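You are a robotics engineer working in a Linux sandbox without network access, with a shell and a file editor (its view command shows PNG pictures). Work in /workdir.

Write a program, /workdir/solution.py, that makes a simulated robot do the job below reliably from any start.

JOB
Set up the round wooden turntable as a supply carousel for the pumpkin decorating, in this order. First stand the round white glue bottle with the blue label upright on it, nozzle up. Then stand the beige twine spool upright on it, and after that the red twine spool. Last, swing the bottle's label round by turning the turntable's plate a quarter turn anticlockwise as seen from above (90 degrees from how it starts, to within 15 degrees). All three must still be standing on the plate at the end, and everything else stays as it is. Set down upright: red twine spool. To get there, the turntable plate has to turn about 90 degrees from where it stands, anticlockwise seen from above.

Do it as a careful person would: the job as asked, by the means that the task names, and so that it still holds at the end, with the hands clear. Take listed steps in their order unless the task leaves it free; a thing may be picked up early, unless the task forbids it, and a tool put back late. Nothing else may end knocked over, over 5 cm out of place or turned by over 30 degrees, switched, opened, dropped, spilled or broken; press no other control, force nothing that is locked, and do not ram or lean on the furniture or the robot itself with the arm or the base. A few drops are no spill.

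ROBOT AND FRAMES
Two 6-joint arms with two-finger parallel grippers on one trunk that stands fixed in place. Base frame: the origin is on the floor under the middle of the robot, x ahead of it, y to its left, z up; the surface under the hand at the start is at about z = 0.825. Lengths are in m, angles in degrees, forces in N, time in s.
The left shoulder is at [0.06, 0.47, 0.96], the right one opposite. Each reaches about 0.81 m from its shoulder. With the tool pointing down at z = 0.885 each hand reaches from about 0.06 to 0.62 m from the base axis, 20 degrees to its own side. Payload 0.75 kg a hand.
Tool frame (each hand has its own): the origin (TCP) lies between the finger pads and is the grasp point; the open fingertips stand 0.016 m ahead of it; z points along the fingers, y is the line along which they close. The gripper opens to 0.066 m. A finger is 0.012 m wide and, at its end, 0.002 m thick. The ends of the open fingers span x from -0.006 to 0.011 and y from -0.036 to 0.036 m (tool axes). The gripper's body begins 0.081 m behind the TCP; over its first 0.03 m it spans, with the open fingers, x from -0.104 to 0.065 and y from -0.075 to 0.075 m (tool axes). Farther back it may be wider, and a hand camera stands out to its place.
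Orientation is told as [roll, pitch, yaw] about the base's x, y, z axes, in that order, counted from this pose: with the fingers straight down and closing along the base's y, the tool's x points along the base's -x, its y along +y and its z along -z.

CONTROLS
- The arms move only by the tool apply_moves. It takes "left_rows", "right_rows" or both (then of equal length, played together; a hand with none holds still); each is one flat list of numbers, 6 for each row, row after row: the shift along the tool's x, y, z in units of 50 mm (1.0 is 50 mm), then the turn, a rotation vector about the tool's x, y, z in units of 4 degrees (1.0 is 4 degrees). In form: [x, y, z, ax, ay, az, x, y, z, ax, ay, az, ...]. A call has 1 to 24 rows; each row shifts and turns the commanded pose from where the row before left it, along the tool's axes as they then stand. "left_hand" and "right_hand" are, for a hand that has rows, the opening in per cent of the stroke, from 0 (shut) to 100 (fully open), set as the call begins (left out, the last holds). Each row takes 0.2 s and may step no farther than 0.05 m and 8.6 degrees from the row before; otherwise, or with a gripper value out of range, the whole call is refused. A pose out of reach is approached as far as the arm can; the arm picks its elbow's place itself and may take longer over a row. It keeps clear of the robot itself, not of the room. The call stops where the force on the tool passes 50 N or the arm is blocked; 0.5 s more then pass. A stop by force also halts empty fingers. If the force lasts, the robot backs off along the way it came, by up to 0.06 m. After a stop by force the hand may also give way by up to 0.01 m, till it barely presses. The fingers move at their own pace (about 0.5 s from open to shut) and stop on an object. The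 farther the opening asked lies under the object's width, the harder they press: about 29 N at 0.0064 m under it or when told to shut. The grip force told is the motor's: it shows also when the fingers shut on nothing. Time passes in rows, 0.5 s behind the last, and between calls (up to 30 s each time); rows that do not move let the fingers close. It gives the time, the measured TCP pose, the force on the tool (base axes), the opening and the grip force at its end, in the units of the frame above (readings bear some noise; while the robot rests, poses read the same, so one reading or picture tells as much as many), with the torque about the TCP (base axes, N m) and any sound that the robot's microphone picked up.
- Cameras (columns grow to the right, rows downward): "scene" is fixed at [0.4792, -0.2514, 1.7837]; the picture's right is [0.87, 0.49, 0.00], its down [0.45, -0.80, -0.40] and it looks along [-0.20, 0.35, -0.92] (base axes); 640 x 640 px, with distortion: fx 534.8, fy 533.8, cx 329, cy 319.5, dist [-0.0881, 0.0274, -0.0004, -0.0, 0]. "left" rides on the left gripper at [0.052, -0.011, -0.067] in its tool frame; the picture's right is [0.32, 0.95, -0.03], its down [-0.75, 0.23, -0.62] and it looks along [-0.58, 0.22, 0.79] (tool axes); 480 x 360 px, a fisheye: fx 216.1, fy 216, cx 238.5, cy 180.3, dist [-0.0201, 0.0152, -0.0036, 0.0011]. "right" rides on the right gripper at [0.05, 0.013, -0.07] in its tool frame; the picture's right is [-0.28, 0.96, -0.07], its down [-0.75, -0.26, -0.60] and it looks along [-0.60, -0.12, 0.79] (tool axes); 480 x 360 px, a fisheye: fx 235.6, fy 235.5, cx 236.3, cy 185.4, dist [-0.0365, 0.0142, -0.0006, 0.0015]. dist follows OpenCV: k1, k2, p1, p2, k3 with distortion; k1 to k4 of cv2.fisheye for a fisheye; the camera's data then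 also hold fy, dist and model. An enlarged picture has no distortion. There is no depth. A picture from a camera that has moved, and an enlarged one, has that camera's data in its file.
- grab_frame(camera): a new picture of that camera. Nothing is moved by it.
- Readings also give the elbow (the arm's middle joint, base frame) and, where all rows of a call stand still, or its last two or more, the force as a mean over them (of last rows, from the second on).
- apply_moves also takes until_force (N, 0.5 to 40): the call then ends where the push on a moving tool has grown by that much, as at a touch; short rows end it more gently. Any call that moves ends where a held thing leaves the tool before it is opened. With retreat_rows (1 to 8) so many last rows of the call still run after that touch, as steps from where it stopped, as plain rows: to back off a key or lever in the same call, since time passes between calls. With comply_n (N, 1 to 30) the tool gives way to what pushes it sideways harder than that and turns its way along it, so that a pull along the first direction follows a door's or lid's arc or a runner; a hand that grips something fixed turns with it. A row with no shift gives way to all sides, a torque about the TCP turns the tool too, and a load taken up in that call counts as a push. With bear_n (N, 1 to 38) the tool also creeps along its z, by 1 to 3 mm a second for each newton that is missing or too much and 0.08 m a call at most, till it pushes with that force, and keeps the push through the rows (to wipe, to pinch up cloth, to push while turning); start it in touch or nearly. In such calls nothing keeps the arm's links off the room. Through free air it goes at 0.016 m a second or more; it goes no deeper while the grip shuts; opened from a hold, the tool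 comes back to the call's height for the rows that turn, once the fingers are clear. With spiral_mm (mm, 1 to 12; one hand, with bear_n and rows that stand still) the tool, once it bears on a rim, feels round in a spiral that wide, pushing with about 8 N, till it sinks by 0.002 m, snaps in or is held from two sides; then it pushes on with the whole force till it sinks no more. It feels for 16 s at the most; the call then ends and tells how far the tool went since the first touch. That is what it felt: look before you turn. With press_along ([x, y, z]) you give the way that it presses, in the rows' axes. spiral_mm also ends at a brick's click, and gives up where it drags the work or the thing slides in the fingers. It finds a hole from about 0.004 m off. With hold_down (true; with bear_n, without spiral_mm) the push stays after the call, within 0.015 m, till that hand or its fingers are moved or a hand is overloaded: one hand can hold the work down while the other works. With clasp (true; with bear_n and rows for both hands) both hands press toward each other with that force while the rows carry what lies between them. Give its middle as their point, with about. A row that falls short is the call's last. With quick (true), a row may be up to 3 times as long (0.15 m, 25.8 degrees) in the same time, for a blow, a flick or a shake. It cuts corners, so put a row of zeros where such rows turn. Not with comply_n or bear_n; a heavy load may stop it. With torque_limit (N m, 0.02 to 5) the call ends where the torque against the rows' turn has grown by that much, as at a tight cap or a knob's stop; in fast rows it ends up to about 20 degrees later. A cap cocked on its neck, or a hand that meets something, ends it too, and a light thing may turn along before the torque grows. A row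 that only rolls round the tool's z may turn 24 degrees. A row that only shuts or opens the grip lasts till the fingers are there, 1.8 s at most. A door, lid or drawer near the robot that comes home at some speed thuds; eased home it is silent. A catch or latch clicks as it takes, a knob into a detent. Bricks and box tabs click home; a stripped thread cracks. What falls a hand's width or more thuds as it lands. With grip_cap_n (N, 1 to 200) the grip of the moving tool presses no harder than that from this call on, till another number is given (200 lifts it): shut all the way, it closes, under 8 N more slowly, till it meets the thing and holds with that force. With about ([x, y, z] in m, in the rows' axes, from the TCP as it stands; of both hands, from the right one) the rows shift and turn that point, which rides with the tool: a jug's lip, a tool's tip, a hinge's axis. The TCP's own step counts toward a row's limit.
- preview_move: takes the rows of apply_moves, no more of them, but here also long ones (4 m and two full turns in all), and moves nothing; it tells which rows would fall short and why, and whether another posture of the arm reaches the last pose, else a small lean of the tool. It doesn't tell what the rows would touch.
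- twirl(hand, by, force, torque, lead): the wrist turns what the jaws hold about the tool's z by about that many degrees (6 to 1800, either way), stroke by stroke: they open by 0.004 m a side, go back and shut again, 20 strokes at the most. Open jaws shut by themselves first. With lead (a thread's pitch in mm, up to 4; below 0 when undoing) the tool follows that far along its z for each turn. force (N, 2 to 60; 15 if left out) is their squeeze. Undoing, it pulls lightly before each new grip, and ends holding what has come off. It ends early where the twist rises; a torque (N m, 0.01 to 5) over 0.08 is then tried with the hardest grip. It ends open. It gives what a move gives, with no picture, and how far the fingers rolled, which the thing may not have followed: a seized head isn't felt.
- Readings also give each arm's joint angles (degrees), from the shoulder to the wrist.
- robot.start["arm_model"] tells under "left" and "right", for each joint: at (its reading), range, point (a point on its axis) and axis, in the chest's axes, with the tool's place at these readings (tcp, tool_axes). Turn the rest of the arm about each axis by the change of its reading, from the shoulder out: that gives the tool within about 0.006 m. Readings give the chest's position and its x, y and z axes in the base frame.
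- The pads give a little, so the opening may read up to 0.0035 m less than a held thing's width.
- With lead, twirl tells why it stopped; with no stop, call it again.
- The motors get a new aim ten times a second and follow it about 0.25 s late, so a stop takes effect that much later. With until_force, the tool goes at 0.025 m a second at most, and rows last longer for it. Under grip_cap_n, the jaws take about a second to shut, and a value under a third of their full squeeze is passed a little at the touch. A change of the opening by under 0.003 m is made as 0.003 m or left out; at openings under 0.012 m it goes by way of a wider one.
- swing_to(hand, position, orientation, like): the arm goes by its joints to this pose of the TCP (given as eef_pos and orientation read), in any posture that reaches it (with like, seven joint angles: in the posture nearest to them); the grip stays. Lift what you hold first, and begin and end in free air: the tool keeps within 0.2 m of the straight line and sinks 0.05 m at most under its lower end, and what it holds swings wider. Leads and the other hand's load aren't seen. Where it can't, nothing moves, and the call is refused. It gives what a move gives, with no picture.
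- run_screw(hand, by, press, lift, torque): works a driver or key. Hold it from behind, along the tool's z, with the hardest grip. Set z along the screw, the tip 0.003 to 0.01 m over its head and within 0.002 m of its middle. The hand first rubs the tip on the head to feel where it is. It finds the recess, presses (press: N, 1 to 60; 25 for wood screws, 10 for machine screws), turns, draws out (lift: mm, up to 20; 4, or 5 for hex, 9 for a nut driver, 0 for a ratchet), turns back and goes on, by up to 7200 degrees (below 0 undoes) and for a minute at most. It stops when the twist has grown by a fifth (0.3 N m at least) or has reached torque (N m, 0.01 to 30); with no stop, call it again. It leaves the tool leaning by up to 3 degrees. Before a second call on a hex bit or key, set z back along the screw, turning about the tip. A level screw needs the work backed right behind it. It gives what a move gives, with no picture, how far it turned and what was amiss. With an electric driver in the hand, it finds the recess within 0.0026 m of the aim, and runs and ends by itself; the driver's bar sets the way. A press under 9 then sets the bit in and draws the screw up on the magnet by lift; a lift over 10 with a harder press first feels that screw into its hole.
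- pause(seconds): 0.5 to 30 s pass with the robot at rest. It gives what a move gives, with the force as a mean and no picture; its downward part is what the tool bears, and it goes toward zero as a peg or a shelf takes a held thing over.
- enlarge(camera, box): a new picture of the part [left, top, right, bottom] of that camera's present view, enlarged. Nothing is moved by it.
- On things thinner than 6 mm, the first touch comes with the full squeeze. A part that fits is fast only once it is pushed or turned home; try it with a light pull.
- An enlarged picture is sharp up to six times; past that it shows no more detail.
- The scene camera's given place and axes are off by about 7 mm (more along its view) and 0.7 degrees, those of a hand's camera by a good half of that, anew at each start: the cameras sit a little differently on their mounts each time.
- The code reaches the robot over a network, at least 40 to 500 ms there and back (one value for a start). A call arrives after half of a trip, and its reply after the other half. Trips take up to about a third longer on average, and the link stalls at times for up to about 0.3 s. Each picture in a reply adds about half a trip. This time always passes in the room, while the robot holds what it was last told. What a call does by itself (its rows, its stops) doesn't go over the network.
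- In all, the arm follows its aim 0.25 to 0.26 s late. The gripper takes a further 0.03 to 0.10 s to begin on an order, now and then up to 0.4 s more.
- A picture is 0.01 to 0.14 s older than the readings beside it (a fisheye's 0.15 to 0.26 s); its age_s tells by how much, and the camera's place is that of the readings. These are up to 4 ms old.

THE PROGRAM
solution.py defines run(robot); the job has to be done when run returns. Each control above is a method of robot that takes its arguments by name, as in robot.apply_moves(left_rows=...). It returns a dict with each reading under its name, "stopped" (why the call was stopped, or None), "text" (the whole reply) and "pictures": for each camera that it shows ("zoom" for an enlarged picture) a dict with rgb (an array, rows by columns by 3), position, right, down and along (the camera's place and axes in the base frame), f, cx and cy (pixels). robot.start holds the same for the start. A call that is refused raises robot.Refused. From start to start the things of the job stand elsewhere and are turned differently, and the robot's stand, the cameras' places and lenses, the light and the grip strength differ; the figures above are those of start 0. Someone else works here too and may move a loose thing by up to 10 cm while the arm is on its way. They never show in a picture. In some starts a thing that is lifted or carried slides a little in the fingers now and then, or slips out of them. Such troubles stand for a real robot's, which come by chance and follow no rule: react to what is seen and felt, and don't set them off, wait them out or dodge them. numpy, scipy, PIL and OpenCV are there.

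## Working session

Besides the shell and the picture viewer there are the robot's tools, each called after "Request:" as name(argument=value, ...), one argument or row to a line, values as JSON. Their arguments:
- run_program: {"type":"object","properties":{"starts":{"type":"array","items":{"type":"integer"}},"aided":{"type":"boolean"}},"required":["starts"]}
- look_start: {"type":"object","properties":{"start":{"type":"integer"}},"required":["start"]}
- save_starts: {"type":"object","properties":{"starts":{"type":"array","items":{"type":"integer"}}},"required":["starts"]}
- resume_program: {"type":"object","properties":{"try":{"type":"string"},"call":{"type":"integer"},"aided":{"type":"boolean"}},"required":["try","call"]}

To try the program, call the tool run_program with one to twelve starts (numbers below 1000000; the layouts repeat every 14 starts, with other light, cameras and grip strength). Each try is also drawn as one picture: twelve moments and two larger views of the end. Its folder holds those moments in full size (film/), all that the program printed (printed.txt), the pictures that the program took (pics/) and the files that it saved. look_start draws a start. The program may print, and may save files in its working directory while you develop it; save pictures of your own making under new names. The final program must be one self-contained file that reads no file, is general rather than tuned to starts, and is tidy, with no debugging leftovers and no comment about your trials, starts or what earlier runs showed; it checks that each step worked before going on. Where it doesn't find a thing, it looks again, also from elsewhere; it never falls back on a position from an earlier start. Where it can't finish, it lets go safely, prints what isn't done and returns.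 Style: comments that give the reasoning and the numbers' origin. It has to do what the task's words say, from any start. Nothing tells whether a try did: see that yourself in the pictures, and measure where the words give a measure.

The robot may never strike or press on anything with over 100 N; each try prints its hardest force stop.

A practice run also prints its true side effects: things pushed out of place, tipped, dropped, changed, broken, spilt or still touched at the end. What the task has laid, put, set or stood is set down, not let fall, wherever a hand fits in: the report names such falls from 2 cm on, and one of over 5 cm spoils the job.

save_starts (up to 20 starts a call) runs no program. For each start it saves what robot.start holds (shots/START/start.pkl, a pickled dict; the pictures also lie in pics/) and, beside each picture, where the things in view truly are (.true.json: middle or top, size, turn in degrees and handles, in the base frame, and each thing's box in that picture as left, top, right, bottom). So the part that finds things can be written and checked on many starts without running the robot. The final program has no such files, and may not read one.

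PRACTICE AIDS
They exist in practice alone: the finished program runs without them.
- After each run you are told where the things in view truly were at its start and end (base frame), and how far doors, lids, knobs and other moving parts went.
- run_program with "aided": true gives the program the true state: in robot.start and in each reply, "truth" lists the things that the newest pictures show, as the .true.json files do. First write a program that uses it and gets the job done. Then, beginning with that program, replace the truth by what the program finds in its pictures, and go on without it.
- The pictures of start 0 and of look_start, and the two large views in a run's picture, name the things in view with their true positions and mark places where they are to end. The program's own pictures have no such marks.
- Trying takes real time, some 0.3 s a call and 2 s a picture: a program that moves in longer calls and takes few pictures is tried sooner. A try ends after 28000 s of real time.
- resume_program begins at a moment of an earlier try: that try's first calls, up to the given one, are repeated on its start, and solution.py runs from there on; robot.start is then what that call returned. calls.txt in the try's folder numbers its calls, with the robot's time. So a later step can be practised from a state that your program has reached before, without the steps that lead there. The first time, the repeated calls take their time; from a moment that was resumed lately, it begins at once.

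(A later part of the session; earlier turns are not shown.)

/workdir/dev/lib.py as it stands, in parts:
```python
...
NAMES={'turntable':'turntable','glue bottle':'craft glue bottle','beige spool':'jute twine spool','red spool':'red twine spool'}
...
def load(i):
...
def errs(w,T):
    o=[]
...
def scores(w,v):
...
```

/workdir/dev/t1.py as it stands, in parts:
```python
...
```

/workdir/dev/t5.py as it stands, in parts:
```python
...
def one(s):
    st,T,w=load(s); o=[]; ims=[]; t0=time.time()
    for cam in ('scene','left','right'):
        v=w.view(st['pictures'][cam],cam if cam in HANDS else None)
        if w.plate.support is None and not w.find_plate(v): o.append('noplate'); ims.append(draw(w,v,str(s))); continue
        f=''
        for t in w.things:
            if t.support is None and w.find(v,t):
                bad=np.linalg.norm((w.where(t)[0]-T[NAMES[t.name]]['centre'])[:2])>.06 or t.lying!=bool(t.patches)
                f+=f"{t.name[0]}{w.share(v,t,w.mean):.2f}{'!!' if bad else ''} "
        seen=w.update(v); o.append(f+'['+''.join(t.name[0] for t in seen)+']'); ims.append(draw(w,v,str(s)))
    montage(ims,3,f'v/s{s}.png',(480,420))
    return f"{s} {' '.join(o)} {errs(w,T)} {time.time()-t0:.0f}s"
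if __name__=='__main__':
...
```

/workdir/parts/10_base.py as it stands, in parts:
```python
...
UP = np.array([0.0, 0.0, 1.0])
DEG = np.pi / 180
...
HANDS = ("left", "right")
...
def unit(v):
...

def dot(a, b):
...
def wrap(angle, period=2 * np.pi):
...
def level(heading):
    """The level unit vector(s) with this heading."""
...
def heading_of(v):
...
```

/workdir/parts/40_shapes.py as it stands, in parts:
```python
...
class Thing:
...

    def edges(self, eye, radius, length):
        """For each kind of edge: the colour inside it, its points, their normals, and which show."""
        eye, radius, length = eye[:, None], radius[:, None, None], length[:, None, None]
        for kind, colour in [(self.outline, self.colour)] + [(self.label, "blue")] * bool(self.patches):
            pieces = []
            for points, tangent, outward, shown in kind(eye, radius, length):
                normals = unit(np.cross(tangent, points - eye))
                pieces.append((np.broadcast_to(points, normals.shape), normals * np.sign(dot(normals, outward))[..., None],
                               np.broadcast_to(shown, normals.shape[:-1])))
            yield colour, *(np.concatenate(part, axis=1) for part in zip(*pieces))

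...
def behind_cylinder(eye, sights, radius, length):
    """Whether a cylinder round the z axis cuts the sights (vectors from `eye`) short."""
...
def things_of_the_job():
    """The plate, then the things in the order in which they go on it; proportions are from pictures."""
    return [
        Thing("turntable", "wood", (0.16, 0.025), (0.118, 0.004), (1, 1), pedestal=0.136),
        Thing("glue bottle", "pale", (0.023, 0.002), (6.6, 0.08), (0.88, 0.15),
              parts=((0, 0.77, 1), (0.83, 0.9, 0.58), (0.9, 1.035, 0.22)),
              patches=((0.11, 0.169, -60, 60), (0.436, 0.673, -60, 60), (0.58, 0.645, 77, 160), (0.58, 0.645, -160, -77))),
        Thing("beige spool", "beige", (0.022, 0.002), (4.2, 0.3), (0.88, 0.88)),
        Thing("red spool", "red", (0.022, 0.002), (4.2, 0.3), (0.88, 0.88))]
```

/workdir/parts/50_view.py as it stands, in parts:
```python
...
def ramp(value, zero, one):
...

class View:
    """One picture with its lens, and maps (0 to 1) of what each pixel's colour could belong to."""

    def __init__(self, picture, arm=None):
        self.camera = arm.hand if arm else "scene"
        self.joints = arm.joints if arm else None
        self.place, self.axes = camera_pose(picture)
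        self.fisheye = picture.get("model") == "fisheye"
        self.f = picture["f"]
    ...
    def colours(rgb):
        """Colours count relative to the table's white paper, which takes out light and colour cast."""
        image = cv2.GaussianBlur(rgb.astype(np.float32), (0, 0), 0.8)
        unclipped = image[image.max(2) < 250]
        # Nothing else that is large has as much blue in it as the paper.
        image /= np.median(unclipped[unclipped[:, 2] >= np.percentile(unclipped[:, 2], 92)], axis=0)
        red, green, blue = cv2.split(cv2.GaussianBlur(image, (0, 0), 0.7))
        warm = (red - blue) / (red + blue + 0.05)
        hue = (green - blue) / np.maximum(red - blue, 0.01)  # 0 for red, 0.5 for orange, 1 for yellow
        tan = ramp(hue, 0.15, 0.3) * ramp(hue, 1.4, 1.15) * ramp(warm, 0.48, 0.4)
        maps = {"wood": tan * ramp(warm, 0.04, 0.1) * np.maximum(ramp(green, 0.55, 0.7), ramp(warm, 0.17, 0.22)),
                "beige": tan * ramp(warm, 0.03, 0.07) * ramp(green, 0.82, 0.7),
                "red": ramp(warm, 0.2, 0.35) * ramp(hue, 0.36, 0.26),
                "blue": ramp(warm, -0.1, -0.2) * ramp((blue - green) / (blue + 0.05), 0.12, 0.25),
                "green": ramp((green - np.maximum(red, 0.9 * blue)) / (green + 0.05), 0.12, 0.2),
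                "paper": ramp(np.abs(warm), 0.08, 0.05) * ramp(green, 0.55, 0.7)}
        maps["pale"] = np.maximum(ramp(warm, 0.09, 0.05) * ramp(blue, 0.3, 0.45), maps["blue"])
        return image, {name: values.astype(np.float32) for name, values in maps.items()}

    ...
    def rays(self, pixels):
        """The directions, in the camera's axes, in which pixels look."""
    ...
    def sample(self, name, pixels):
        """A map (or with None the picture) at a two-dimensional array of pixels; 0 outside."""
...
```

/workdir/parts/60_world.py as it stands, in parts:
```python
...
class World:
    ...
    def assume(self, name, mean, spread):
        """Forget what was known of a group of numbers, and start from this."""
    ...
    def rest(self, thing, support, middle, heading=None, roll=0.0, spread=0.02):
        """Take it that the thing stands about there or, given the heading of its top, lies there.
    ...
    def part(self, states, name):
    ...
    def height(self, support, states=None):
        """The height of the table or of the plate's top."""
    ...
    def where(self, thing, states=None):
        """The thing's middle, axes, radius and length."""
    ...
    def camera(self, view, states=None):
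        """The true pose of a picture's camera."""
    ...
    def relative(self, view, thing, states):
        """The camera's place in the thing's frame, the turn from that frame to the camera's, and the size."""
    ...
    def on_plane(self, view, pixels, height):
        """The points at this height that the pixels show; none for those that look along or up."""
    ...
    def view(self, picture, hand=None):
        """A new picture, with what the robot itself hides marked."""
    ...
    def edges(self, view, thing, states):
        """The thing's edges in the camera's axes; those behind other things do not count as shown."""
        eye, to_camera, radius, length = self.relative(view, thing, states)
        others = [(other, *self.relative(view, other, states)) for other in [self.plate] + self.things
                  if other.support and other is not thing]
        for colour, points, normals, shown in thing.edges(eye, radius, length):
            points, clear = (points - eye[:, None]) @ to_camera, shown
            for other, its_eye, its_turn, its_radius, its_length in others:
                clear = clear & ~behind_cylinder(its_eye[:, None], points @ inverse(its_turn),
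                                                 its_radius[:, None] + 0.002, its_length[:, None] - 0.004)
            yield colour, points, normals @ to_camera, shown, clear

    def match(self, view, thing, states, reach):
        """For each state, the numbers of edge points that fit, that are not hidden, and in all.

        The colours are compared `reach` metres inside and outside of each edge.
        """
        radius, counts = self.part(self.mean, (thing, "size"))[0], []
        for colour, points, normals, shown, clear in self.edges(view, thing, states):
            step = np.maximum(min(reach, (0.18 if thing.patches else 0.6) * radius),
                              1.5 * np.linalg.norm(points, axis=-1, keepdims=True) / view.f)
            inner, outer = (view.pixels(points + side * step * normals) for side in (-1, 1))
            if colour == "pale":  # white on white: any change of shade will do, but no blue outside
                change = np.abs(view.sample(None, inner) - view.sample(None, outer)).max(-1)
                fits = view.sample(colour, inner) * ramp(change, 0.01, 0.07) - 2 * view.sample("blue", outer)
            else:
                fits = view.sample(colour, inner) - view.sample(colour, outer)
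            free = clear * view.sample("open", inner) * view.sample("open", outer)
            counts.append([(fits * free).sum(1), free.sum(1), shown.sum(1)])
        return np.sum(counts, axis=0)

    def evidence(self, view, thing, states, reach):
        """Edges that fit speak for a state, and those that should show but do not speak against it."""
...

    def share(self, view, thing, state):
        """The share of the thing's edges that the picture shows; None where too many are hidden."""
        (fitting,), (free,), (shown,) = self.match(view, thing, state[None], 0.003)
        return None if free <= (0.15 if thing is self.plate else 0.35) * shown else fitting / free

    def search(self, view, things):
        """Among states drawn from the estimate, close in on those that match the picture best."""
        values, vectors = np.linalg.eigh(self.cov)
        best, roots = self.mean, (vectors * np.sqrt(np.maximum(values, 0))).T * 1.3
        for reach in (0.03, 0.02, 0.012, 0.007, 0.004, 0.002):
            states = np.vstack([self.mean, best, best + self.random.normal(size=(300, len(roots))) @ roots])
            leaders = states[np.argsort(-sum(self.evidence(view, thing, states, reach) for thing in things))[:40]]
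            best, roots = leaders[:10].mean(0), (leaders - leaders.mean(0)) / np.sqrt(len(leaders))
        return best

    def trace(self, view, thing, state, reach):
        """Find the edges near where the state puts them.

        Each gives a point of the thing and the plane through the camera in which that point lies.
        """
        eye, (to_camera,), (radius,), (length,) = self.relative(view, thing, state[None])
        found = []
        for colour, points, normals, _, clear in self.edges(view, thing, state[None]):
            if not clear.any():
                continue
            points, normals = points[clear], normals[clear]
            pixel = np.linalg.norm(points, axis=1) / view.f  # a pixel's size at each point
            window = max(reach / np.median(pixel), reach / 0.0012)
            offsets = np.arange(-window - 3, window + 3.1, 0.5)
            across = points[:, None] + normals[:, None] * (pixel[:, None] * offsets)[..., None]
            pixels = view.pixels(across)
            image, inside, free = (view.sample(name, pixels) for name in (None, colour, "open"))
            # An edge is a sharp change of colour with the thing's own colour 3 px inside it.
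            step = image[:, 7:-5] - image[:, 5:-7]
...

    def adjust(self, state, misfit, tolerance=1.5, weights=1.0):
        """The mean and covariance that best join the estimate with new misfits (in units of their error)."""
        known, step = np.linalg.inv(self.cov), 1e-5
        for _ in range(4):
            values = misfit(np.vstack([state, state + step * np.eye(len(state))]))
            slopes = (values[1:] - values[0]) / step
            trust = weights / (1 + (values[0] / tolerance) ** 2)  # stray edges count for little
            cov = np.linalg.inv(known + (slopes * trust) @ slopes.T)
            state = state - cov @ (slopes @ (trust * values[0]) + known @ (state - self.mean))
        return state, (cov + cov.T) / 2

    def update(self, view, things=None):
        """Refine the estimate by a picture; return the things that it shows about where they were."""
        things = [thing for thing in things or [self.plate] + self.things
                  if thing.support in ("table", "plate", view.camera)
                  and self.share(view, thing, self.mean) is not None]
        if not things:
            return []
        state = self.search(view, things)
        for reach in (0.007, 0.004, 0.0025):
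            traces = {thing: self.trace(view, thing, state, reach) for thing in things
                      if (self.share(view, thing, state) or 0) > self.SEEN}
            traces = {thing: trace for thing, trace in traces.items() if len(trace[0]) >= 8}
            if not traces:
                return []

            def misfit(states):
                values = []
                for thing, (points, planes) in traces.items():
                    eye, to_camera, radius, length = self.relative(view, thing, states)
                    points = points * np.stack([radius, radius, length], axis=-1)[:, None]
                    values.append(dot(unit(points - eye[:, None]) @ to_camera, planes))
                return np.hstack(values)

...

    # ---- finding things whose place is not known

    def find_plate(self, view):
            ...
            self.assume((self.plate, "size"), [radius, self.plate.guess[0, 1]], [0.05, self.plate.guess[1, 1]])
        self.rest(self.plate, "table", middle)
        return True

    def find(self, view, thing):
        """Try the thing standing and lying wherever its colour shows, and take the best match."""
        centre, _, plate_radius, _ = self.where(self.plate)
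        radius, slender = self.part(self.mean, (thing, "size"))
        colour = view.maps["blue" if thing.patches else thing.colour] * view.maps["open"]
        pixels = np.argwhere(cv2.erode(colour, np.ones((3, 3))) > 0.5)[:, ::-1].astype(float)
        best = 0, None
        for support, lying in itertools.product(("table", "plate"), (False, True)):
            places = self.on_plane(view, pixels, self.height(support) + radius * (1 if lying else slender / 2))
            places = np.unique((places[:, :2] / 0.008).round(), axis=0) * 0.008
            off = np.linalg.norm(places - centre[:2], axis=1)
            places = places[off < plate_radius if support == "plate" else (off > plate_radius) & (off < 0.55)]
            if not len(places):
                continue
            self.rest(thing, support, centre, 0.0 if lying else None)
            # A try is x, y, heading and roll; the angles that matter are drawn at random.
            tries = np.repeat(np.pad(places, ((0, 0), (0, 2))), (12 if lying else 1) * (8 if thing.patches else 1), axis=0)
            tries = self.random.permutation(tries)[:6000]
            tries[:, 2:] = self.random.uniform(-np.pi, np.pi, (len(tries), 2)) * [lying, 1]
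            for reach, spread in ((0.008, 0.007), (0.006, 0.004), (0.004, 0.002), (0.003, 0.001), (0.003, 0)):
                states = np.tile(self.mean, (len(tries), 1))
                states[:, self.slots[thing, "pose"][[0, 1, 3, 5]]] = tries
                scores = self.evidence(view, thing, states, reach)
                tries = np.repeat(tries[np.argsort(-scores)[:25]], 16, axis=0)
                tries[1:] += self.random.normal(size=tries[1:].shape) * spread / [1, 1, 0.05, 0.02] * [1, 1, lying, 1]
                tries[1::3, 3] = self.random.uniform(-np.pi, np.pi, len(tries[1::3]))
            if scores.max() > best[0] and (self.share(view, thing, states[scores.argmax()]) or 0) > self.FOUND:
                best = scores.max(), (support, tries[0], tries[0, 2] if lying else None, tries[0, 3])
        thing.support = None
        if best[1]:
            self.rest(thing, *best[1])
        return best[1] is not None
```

View /workdir/v/a.png

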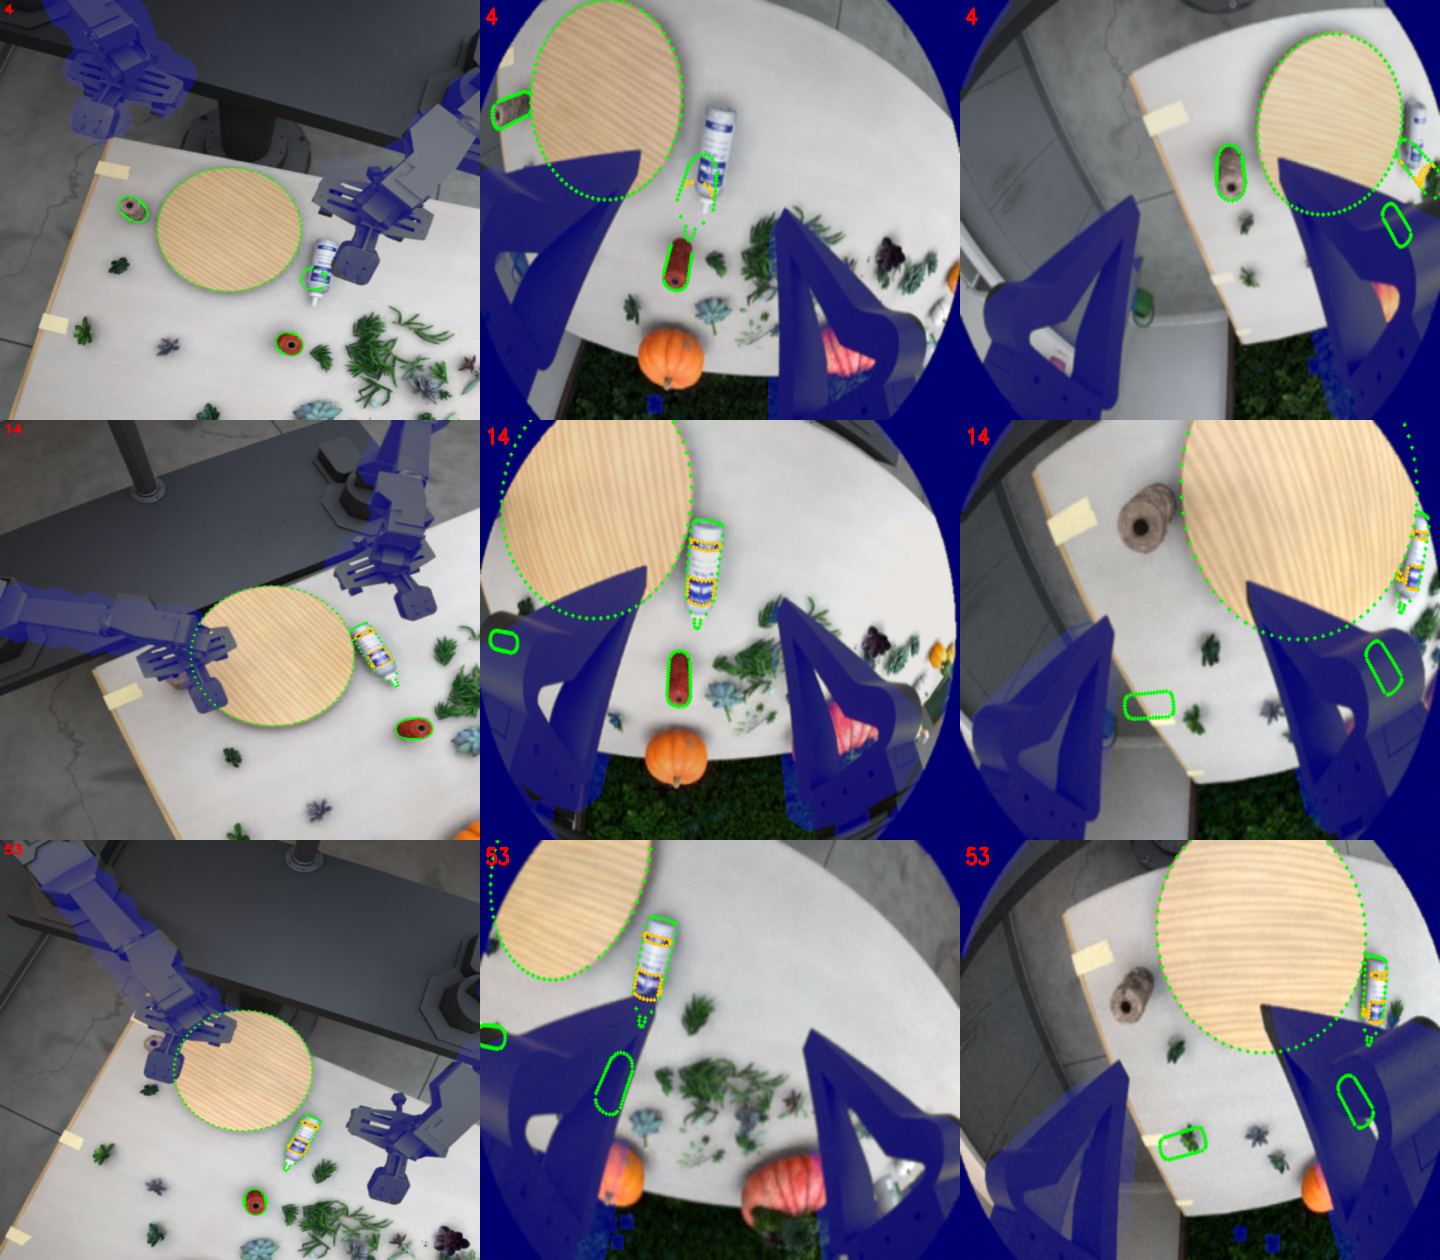

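```bash
cd /workdir && cat > dev/t6.py <<'EOF'
# fit cameras with things at their true places; collect colours of things and of everything else on the table
from lib import *
from multiprocessing import Pool
cv2.setNumThreads(1)
def true_world(s):
    st,T,w=load(s)
    for c in ['scene','left','right']:
        for t in json.load(open(f'/workdir/shots/{s}/pics/000_{c}.true.json'))['things']: T[t['name']]=t
    w.assume('table',T['craft glue bottle']['centre'][2]-T['craft glue bottle']['size'][0]/2,[.001])
    p=T['turntable']; w.assume((w.plate,'size'),[p['size'][0]/2**.5*1.012,.118],[.002,.001]); w.rest(w.plate,'table',p['top'],spread=.001)
    for t in w.things:
        q=T[NAMES[t.name]]; r=sum(q['size'][:2])/4*(1.01 if t.patches else 1.04)
        w.assume((t,'size'),[r,q['size'][2]/r],[.0003,.02]); w.rest(t,'table',q['centre'],(q['yaw']+90)*DEG if t.patches else None,spread=.001)
    return st,T,w
def one(s):
    st,T,w=true_world(s); out=[]
    for cam in ('scene','left','right'):
        v=w.view(st['pictures'][cam],cam if cam in HANDS else None); seen=w.update(v); seen=w.update(v)
        if len(seen)<2: continue
        H,W=v.image.shape[:2]; rays=v.rays(np.stack(np.meshgrid(np.arange(W),np.arange(H)),-1).astype(float)); lab=np.zeros((H,W),np.uint8)
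        eye,camr=w.camera(v); d=rays@camr.T; P=eye+d*((w.height('table')-eye[2])/np.minimum(d[...,2:],-.01))
        lab[np.linalg.norm(P-w.where(w.plate)[0],axis=-1)<.55]=5
        for grow in (.008,-.002):
          for k,t in enumerate([w.plate]+w.things):
            e,tc,r,l=w.relative(v,t,w.mean); lab[behind_cylinder(e,3*rays@tc.T,r+grow,l+2*grow)]=k+1 if grow<0 and t in seen else 0
        lab[v.maps['open']<.5]=0
        out.append((s,cam,lab,w.mean.copy(),w.cov.copy()))
    return out
if __name__=='__main__':
    R=sum(Pool(2).map(one,sorted(map(int,os.listdir('shots')))),[]); pickle.dump(R,open('dev/labels.pkl','wb')); print(len(R))
EOF
OMP_NUM_THREADS=1 python3 dev/t6.py && cat > dev/t7.py <<'EOF'
from lib import *
np.set_printoptions(precision=2)
R=pickle.load(open('dev/labels.pkl','rb')); S={k:[] for k in (1,3,4)}; crops={3:[],4:[]}
for s,cam,lab,_,_ in R:
    rgb=pickle.load(open(f'shots/{s}/start.pkl','rb'))['pictures'][cam]['rgb']; im,maps=View.colours(rgb)
    r,g,b=cv2.split(cv2.GaussianBlur(im,(0,0),.7)); warm=(r-b)/(r+b+.05); hue=(g-b)/np.maximum(r-b,.01)
    for k,n in ((1,'wood'),(3,'beige'),(4,'red')):
        m=lab==k
        if m.sum()>100:
            S[k].append([*np.percentile(warm[m],[15,50,85]),*np.percentile(hue[m],[15,50,85]),*np.percentile(g[m],[15,50,85]),maps[n][m].mean(),(maps[n][lab==5]>.5).mean()*100])
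for k in S:
    print(k,len(S[k]),'warm x3, hue x3, green x3, map mean, false %'); print(np.percentile(S[k],[0,3,10,50,90,97,100],axis=0))
EOF
python3 dev/t7.py
```

```text
169
1 167 warm x3, hue x3, green x3, map mean, false %
[[0.03 0.05 0.08 0.46 0.49 0.5  0.7  0.77 0.81 0.1  0.  ]
 [0.1  0.11 0.13 0.48 0.5  0.52 0.74 0.8  0.85 0.97 0.  ]
 [0.12 0.14 0.15 0.51 0.52 0.54 0.78 0.83 0.88 0.98 0.09]
 [0.15 0.17 0.19 0.56 0.58 0.6  0.87 0.91 0.95 1.   1.33]
 [0.19 0.2  0.22 0.63 0.68 0.73 0.96 1.   1.04 1.   3.51]
 [0.21 0.22 0.24 0.66 0.73 0.84 1.03 1.07 1.09 1.   4.68]
 [0.23 0.24 0.26 1.23 1.61 2.16 1.08 1.13 1.16 1.   8.9 ]]
3 129 warm x3, hue x3, green x3, map mean, false %
[[ 0.03  0.07  0.08  0.25  0.28  0.29  0.18  0.29  0.39  0.6   0.07]
 [ 0.07  0.08  0.09  0.26  0.29  0.31  0.27  0.38  0.47  0.71  0.31]
 [ 0.08  0.09  0.1   0.28  0.31  0.34  0.32  0.43  0.54  0.82  0.55]
 [ 0.09  0.1   0.12  0.36  0.39  0.41  0.39  0.51  0.65  0.95  1.09]
 [ 0.11  0.13  0.15  0.42  0.44  0.5   0.48  0.62  0.75  0.99  2.03]
 [ 0.11  0.13  0.2   0.45  0.47  0.56  0.5   0.65  0.8   1.    2.59]
 [ 0.13  0.14  0.24  0.47  0.5   0.61  0.55  0.67  0.94  1.   10.91]]
4 113 warm x3, hue x3, green x3, map mean, false %
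[[ 0.25  0.41  0.43 -0.02 -0.01  0.01  0.13  0.18  0.3   0.82  0.  ]
 [ 0.26  0.44  0.48  0.01  0.02  0.04  0.14  0.19  0.31  0.84  0.  ]
 [ 0.28  0.46  0.5   0.03  0.05  0.06  0.15  0.2   0.32  0.86  0.  ]
 [ 0.33  0.51  0.56  0.11  0.12  0.14  0.18  0.25  0.35  0.9   0.  ]
 [ 0.39  0.57  0.62  0.18  0.19  0.2   0.22  0.3   0.38  0.95  0.02]
 [ 0.41  0.6   0.66  0.2   0.21  0.22  0.24  0.32  0.42  0.97  0.06]
 [ 0.49  0.68  0.72  0.23  0.25  0.26  0.28  0.43  0.64  0.98  0.3 ]]
```

```bash
cd /workdir && python3 - <<'EOF'
p='parts/50_view.py'; s=open(p).read()
i=s.index('        tan = ramp'); j=s.index('                "blue":')
s=s[:i]+'''        maps = {"wood": band(hue, 0.3, 0.42, 1.15, 1.4) * band(warm, 0.04, 0.1, 0.4, 0.48)
                * np.maximum(ramp(green, 0.55, 0.7), ramp(warm, 0.15, 0.2)),
                "beige": band(hue, 0.12, 0.22, 0.52, 0.64) * band(warm, 0.03, 0.06, 0.18, 0.25)
                * band(green, 0.1, 0.18, 0.72, 0.85),
                "red": ramp(warm, 0.2, 0.35) * ramp(hue, 0.34, 0.25),
'''+s[j:]
s=s.replace('''class View:''','''def band(value, zero, one, still_one, zero_again):
    return ramp(value, zero, one) * ramp(value, zero_again, still_one)


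class View:''')
s=s.replace('''0.12, 0.25),
                "green": ramp((green - np.maximum(red, 0.9 * blue)) / (green + 0.05), 0.12, 0.2),
                "paper": ramp(np.abs(warm), 0.08, 0.05) * ramp(green, 0.55, 0.7)}''','0.12, 0.25)}')
open(p,'w').write(s)
p='parts/40_shapes.py'; s=open(p).read()
s=s.replace('''                normals = unit(np.cross(tangent, points - eye))
                pieces.append((np.broadcast_to(points, normals.shape), normals * np.sign(dot(normals, outward))[..., None],
                               np.broadcast_to(shown, normals.shape[:-1])))
''','''                normals = np.cross(tangent, unit(points - eye))
                normals *= np.sign(dot(normals, outward))[..., None]
                pieces.append((np.broadcast_to(points, normals.shape), unit(normals),
                               shown * np.linalg.norm(normals, axis=-1)))
''').replace('''"""For each kind of edge: the colour inside it, its points, their normals, and which show."""''','''"""For each kind of edge: the colour inside it, its points, their normals and their weights.

        A point weighs nothing where it does not show, and little where the edge runs along the sight.
        """''')
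open(p,'w').write(s)
p='parts/60_world.py'; s=open(p).read()
s=s.replace("clear = clear & ~behind","clear = clear * ~behind").replace("points[clear], normals[clear]","points[clear > 0.2], normals[clear > 0.2]").replace("if not clear.any():","if clear.max() <= 0.2:")
s=s.replace("1.5 * np.linalg.norm(points, axis=-1, keepdims=True) / view.f","2 * np.linalg.norm(points, axis=-1, keepdims=True) / view.f")
s=s.replace('''    def share(self, view, thing, state):''','''    def share(self, view, thing, state, in_view=0.35):''').replace("(0.15 if thing is self.plate else 0.35) * shown","in_view * (0.4 if thing is self.plate else 1) * shown").replace("states[scores.argmax()]) or 0","states[scores.argmax()], 0.65) or 0")
open(p,'w').write(s)
p='dev/lib.py'; s=open(p).read(); s=s.replace("p[cl]","p[cl>.2]"); open(p,'w').write(s)
p='dev/t5.py'; s=open(p).read(); s=s.replace("{errs(w,T)} {time.time()-t0:.0f}s","{errs(w,T) if len(sys.argv)>1 else 'ro%.0f'%(wrap(w.part(w.mean,(w.things[0],'pose'))[5])/DEG)}"); open(p,'w').write(s)
EOF
OMP_NUM_THREADS=1 python3 dev/t5.py | paste - - 
```

```text
0 g0.88 r0.97 [tgr] [tgr] b0.62 [tgb] ro-157	1 g0.68!! r0.58!! [tr] [t] b0.62 [tb] ro153
2 noplate g0.80 r0.79!! [tgr] [t] ro158	3 g0.82 r0.82 [tgr] b0.92 [tgbr] [tgb] ro1
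4 g0.56 b0.73 r0.78 [tgbr] [tgb] [tgb] ro-6	5 g0.79 b0.63!! r1.00 [tgbr] [tgr] [t] ro2
6 g0.97!! b0.77 r0.93 [tbr] [] [tb] ro-58	7 g0.67 b0.75 r1.00 [tgbr] [tgr] [gb] ro2
8 g0.75 r0.78 [tgr] [tgr] b0.87 [tgb] ro1	9 g0.66 b0.82 r0.99 [tgbr] [tgbr] [tb] ro5
10 g0.69 r0.79 [tgr] [tgr] b0.86 [tgb] ro4	11 g0.59 b0.92 r1.00 [tgbr] [tgbr] [tb] ro1
12 g0.67 [tg] r0.78 [tgr] [tg] ro1	13 g0.80!! b0.74 r0.97 [tgbr] [br] [] ro25
14 g0.68 r0.58!! [tgr] [tg] b1.00 [tgb] ro2	15 g0.73 r0.61!! [tgr] [tg] b0.81!! [tgb] ro1
16 g0.77 r0.83 [tgr] [tgr] b0.83 [tgb] ro2	17 g0.86 r0.75 [tgr] b0.60 [tgbr] [tb] ro4
18 g0.69 [tg] [tg] [tg] ro-120	19 g0.83 r0.94 [tgr] [tgr] b0.62!! [tgb] ro-160
20 g0.68 b0.96 r0.94 [tgbr] [tgr] [tgb] ro-4	21 g0.64 b0.85 r1.00 [tgbr] [tgr] [tb] ro5
22 g0.75 r0.64 [tgr] [tgr] b0.74 [tb] ro4	23 g0.75 b0.72 r1.00 [tgbr] [tg] [tb] ro3
24 g0.80 r0.56 [tgr] b0.78!! [tgbr] [] ro84	25 g0.61!! r0.81 [tgr] [tr] b0.82 [tb] ro161
26 g0.80 [tg] r0.79 [tgr] [t] ro89	27 g0.73 b0.87 r0.83 [tgbr] [gbr] [] ro5
28 g0.68 r0.92 [tgr] [tgr] b0.72 [tgb] ro7	29 g0.72 [tg] b0.66 r0.79 [tgbr] [tgb] ro1
30 g0.82 b0.66!! r0.82 [tgbr] [tgr] [t] ro90	31 g0.77 r0.86 [tgr] b0.80 [tgbr] [tgb] ro-0
32 g0.60 b0.56 [tgb] r0.62!! [tgbr] [tb] ro3	33 g0.74 r0.79 [tgr] [tgr] b0.92 [tgb] ro3
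34 g0.66 b0.89 r0.98 [tgbr] [tg] [tgb] ro-2	35 g0.77 b0.58 r0.91 [tgr] [tg] [tgb] ro0
36 g0.83 r0.70 [tgr] [tgr] b0.59 [tb] ro6	37 g0.71 b0.97 r1.00 [tgbr] [tg] [tgb] ro1
38 g0.68 b0.56 r0.80 [tgbr] [tgr] [tb] ro2	39 g0.71 r0.86 [tgr] [tgr] b0.86 [tgb] ro-106
40 g0.69 r0.57!! [tgr] [tg] [t] ro7	41 b0.62 [tb] g0.67 r0.92!! [tgr] [] ro-5
42 g0.69 r0.72 [tgr] [tgr] b0.76 [tgb] ro5	43 g0.76 r0.60!! [tgr] [tg] b0.71!! [tgb] ro2
44 g0.71 r0.63!! [tgr] [tg] b0.68 [tgb] ro1	45 g0.76 r0.67!! [tgr] b0.71 [tgb] [tgb] ro4
46 g0.56 b0.77 [tgb] [tgb] [g] ro-1	47 g0.76 b0.58 r0.97 [tbr] [tgr] [tgb] ro96
48 g0.67 b0.98 r0.77 [tgbr] [tgbr] [tb] ro-115	49 g0.73 b0.95 r0.99 [tgbr] [tgr] [tg] ro2
50 g0.74 b0.55 r0.64 [tgr] [tgr] [tgb] ro0	51 g0.73 b0.79 r0.99 [tgbr] [tgbr] [tb] ro5
52 g0.74 r0.93 [tgr] [tgr] b0.82!! [tb] ro9	53 g0.63 r1.00 [tgr] [tg] b0.88 [tgb] ro-1
54 g0.67 r0.59!! [tgr] [tg] b0.80 [tgb] ro4	55 g0.97!! b0.60 r0.97 [tgbr] [tgbr] [] ro107
69 r1.00 [tr] g0.63 b0.59!! [tgbr] [] ro4	83 g0.82 b0.57 r1.00 [tgbr] [tg] [] ro5
97 g0.89 b0.64!! r0.94 [tgbr] [tgr] [] ro-107	111 b0.82 r1.00 [tbr] g0.77 [tgbr] [] ro-154
```

```bash
cd /workdir && python3 - <<'EOF'
p='parts/60_world.py'; s=open(p).read()
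def sub(a,b,new):
    global s
    i=s.index(a); j=s.index(b,i) if b else len(s); s=s[:i]+new+s[j:]
sub('    def search(self','    def trace(self','''    def search(self, view, thing):
        """Among states drawn from the estimate, close in on those that match the picture best."""
        values, vectors = np.linalg.eigh(self.cov)
        best, roots = self.mean, (vectors * np.sqrt(np.maximum(values, 0))).T * 1.3
        for reach in (0.03, 0.015, 0.01, 0.006, 0.004, 0.002):
            states = np.vstack([self.mean, best, best + self.random.normal(size=(300, len(roots))) @ roots])
            leaders = states[np.argsort(-self.evidence(view, thing, states, reach))[:40]]
            best, roots = leaders[:10].mean(0), (leaders - leaders.mean(0)) / np.sqrt(len(leaders))
        return best

''')
sub('    def update(self','    # ---- finding things','''    def settle(self, view, thing, state):
        """Refine the estimate by the thing's edges, starting from a state that nearly fits them."""

        def misfit(states):
            eye, to_camera, radius, length = self.relative(view, thing, states)
            sights = points * np.stack([radius, radius, length], axis=-1)[:, None] - eye[:, None]
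            return dot(unit(sights) @ to_camera, planes)

        for reach in (0.006, 0.004, 0.0025):
            points, planes = self.trace(view, thing, state, reach)
            if len(points) < 8:
                return False
            # Neighbouring edge points err alike, so a thing counts as 15 independent ones at most.
            state, cov = self.adjust(state, misfit, weight=min(1, 15 / len(points)))
        if (self.share(view, thing, state) or 0) < self.SEEN:
            return False
        self.mean, self.cov = state, cov
        return True

    def update(self, view):
        """Refine the estimate by a picture; return the things that it shows about where they were."""
        return [thing for thing in [self.plate] + self.things
                if thing.support in ("table", "plate", view.camera) and self.share(view, thing, self.mean) is not None
                and self.settle(view, thing, self.search(view, thing))]

''')
s=s.replace("weights=1.0","weight=1.0").replace("trust = weights /","trust = weight /")
s=s.replace("        found = []\n        for colour, points, normals, _, clear","        found = [(np.zeros((0, 3)),) * 2]\n        for colour, points, normals, _, clear").replace("if clear.max() <= 0.2:",'if colour == "hole" or clear.max() <= 0.2:')
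s=s.replace('''            else:
                fits = view.sample(colour, inner) - view''','''            elif colour == "hole":  # both twines are light in the red channel
                fits = ramp(view.sample(None, inner)[..., 0] / (view.sample(None, outer)[..., 0] + 0.01), 0.9, 0.65)
            else:
                fits = view.sample(colour, inner) - view''')
s=s.replace('''        self.rest(self.plate, "table", middle)
        return True
''','''        self.rest(self.plate, "table", middle)
        if not self.settle(view, self.plate, self.mean):
            self.plate.support = None
        return self.plate.support is not None
''')
sub('    def find(self',None,'''    def find(self, view, thing):
        """Try the thing standing and lying wherever its colour shows, and take the best match."""
        centre, _, plate_radius, _ = self.where(self.plate)
        radius, slender = self.part(self.mean, (thing, "size"))
        colour = view.maps["blue" if thing.patches else thing.colour] * view.maps["open"]
        pixels = np.argwhere(cv2.erode(colour, np.ones((3, 3))) > 0.5)[:, ::-1].astype(float)
        found = []
        for support, lying, away in itertools.product(("table", "plate"), (False, True), range(1 + bool(thing.patches))):
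            places = self.on_plane(view, pixels, self.height(support) + radius * (1 if lying else slender / 2))
            places = np.unique((places[:, :2] / 0.008).round(), axis=0) * 0.008
            off = np.linalg.norm(places - centre[:2], axis=1)
            places = places[off < plate_radius if support == "plate" else (off > plate_radius) & (off < 0.55)]
            if len(places):
                self.rest(thing, support, centre, 0.0 if lying else None)
                score, state = self.try_at(view, thing, places, away * np.pi)
                if (self.share(view, thing, state, 0.65) or 0) > self.FOUND:
                    found.append((score, support, lying, state))
        if found:
            _, support, lying, state = max(found, key=lambda match: match[0])
            pose = self.part(state, (thing, "pose"))
            self.rest(thing, support, pose, pose[3] if lying else None, pose[5])
        if not (found and self.settle(view, thing, state)):
            thing.support = None
        return thing.support is not None

    def try_at(self, view, thing, places, facing):
        """The best score and state, from these places, with the label about `facing` off the camera."""
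        # A try is x, y, heading, roll, radius and slenderness.
        slots = np.r_[self.slots[thing, "pose"][[0, 1, 3, 5]], self.slots[thing, "size"]]
        headings = np.arange(0, 360, 12 if thing.patches else 25) * DEG if thing.lying else [0]
        rolls = facing + np.array([-55, 0, 55] if thing.patches else [0]) * DEG
        tries = self.random.permutation([[*place, *angles] for place, *angles in itertools.product(places, headings, rolls)])
        states = np.tile(self.mean, (min(len(tries), 5000), 1))
        states[:, slots[:4]] = tries[:len(states)]
        states[:, slots[3]] += heading_of(self.relative(view, thing, states)[0])
        for reach in (0.012, 0.008, 0.006, 0.004, 0.003, 0.002, 0.002):
            unlikely = ((states[:, slots[4:]] - self.mean[slots[4:]]) / thing.guess[1]) ** 2
            scores = self.evidence(view, thing, states, reach) - unlikely.sum(1) / 2
            states = np.repeat(states[np.argsort(-scores)[:15]], 20, axis=0)
            steps = 0.35 * reach * np.array([1, 1, 20 * thing.lying, 70, 0.3, 70 * thing.guess[1, 1] / 0.3])
            states[1:, slots] += self.random.normal(size=(len(states) - 1, 6)) * steps
        return scores.max(), states[0]


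''')
open(p,'w').write(s)
p='parts/40_shapes.py'; s=open(p).read()
s=s.replace('''    def edges(self, eye''','''    def core(self, eye, radius, length):
        """The mouth of a spool's core. It tells a standing spool from one that lies along the sight."""
        out, facing = level(np.arange(8) * 45 * DEG), np.sign(eye[..., 2:])
        points = 0.3 * out * radius + facing * length / 2 * UP
        yield points, np.cross(UP, out), out, (facing * unit(eye - points))[..., 2] > 0.35

    def edges(self, eye''').replace('''        for kind, colour in [(self.outline, self.colour)] + [(self.label, "blue")] * bool(self.patches):
''','''        marks = [] if self.pedestal else [(self.label, "blue") if self.patches else (self.core, "hole")]
        for kind, colour in [(self.outline, self.colour)] + marks:
''').replace("(0.88, 0.88)","(0.92, 0.92)").replace("(0.022, 0.002), (4.2, 0.3)","(0.023, 0.002), (4.1, 0.25)")
open(p,'w').write(s)
p='dev/t5.py'; s=open(p).read()
s=s.replace("        if w.plate.support is None and","        seen=w.update(v)\n        if w.plate.support is None and").replace("seen=w.update(v); o.append","o.append").replace("{w.share(v,t,w.mean):.2f}","{w.share(v,t,w.mean):.2f}").replace(">.06 or",">.09 or"); open(p,'w').write(s)
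p='dev/t1.py'; s=open(p).read()
s=s.replace("        seen=w.update(v)\n","").replace("        if w.plate.support is None and","        seen=w.update(v)\n        if w.plate.support is None and"); open(p,'w').write(s)
EOF
time OMP_NUM_THREADS=1 python3 dev/t5.py | paste - - 
```

```text
0 g0.54 b0.88 r1.00 [] [tgr] [tgb] ro15	1 g0.51!! b0.89 r1.00 [] [tbr] [tb] ro-151
2 noplate g0.87 r0.97 [] [t] ro2	3 g0.86 b1.00 r1.00 [] [tgbr] [tgb] ro0
4 g0.82 b0.98 r1.00 [] [tgbr] [tgb] ro0	5 g0.81 b0.91 r0.99 [] [gr] [tb] ro2
6 g0.86!! b0.98 r0.98 [] [] [tb] ro88	7 g0.82 b0.99 r0.99 [] [tgr] [tgb] ro3
8 g0.83 b0.87 r1.00 [] [tgbr] [tgb] ro1	9 g0.81 b0.80 r0.97 [] [tgbr] [tb] ro2
10 g0.82 b0.91 r1.00 [] [tgr] [tgb] ro3	11 g0.91 b0.88 r1.00 [] [tgbr] [tb] ro1
12 g0.87 b0.62 r1.00 [] [tgr] [tg] ro0	13 g0.63!! b0.77 r0.98 [] [tbr] [] ro-70
14 g0.84 r1.00 [] [tgr] b1.00 [tg] ro2	15 g0.79 b0.99 r1.00 [] [tgr] [tgb] ro3
16 g0.85 b0.80 r1.00 [] [gr] [tgb] ro3	17 g0.87 b0.91 r0.99 [] [tgbr] [tgb] ro-0
18 g0.86 b1.00 r0.97 [] [tgr] [tgb] ro4	19 r0.99 [] g0.54 [tr] b0.88 [tg] ro6
20 g0.86 b1.00 r1.00 [] [tgr] [tgb] ro3	21 g0.80 b0.90 r1.00 [] [tgr] [tgb] ro2
22 g0.82 r1.00 [] b0.90 [tgr] [tgb] ro4	23 g0.85 b0.73 r1.00 [] [tg] [tb] ro-0
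24 g0.81 b0.94 r1.00 [] [tgbr] [tb] ro3	25 g0.52!! r1.00 [] [tr] b0.85 [g] ro162
26 g0.83 b0.60 r1.00 [] [tgr] [tg] ro1	27 g0.72 b0.87 r0.95 [] [tgbr] [] ro10
28 g0.76 b0.91 r0.99 [] [tgr] [tgb] ro5	29 g0.87 b0.70 r1.00 [] [tgbr] [tgb] ro2
30 g0.79 b0.89 r0.98 [] [gr] [tb] ro4	31 g0.83 b0.95 r0.99 [] [tgbr] [tgb] ro1
32 g0.90 b1.00 r0.99 [] [tgbr] [tb] ro7	33 g0.92 b0.85 r1.00 [] [tgbr] [tgb] ro3
34 g0.89 b0.89 r1.00 [] [tg] [tgb] ro0	35 g0.82 b0.66 r1.00 [] [tgbr] [tgb] ro-0
36 g0.57 b0.81 r0.99 [] [tgr] [tb] ro-7	37 g0.80 b1.00 r1.00 [] [g] [tgb] ro2
38 g0.84 b0.99 r0.98 [] [tgr] [tb] ro2	39 g0.86 r1.00 [] [tgr] b0.89 [tg] ro1
40 g0.79 b0.77 r0.98 [] [tgr] [t] ro5	41 b0.75 r0.99 [] g0.93 [tbr] [] ro1
42 g0.84 b0.83 r0.98 [] [tgr] [tgb] ro4	43 g0.85 b0.92 r0.99 [] [tgbr] [tgb] ro1
44 g0.86 b0.99 r1.00 [] [tgr] [tgb] ro1	45 g0.87 b1.00 r1.00 [] [tgbr] [tgb] ro2
46 g0.80 b0.98 r0.99 [] [tgbr] [gb] ro1	47 g0.83 b0.93 r1.00 [] [tgr] [tgb] ro3
48 g0.74 b0.96 r1.00 [] [tgbr] [tgb] ro0	49 g0.81 b0.98 r1.00 [] [tg] [tgb] ro3
50 g0.83 b0.72 r1.00 [] [tgr] [tgb] ro0	51 g0.81 b0.73 r1.00 [] [tgbr] [tb] ro5
52 g0.86 b1.00 r0.99 [] [tgbr] [tb] ro5	53 g0.82 r0.99 [] [tg] b0.89 [tg] ro2
54 g0.79 b0.81 r0.99 [] [gr] [tgb] ro5	55 g0.90 b0.72 r0.99 [] [tgbr] [] ro5
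69 g0.89!! b0.72 r0.99 [] [tgbr] [] ro-123	83 g0.86 b0.90 r0.99 [] [tg] [] ro6
97 g0.65 b0.45!! r0.98 [] [tgr] [] ro2	111 g0.90!! b0.90 r0.98 [] [tbr] [] ro-113
real	1m18.434s
user	2m30.936s
sys	0m2.007s
```

```bash
cd /workdir && python3 -c "
import cv2,numpy as np
cv2.imwrite('v/a.png',np.vstack([cv2.imread(f'v/s{s}.png') for s in (6,69,5)]))"
```

```text
(no output)
```

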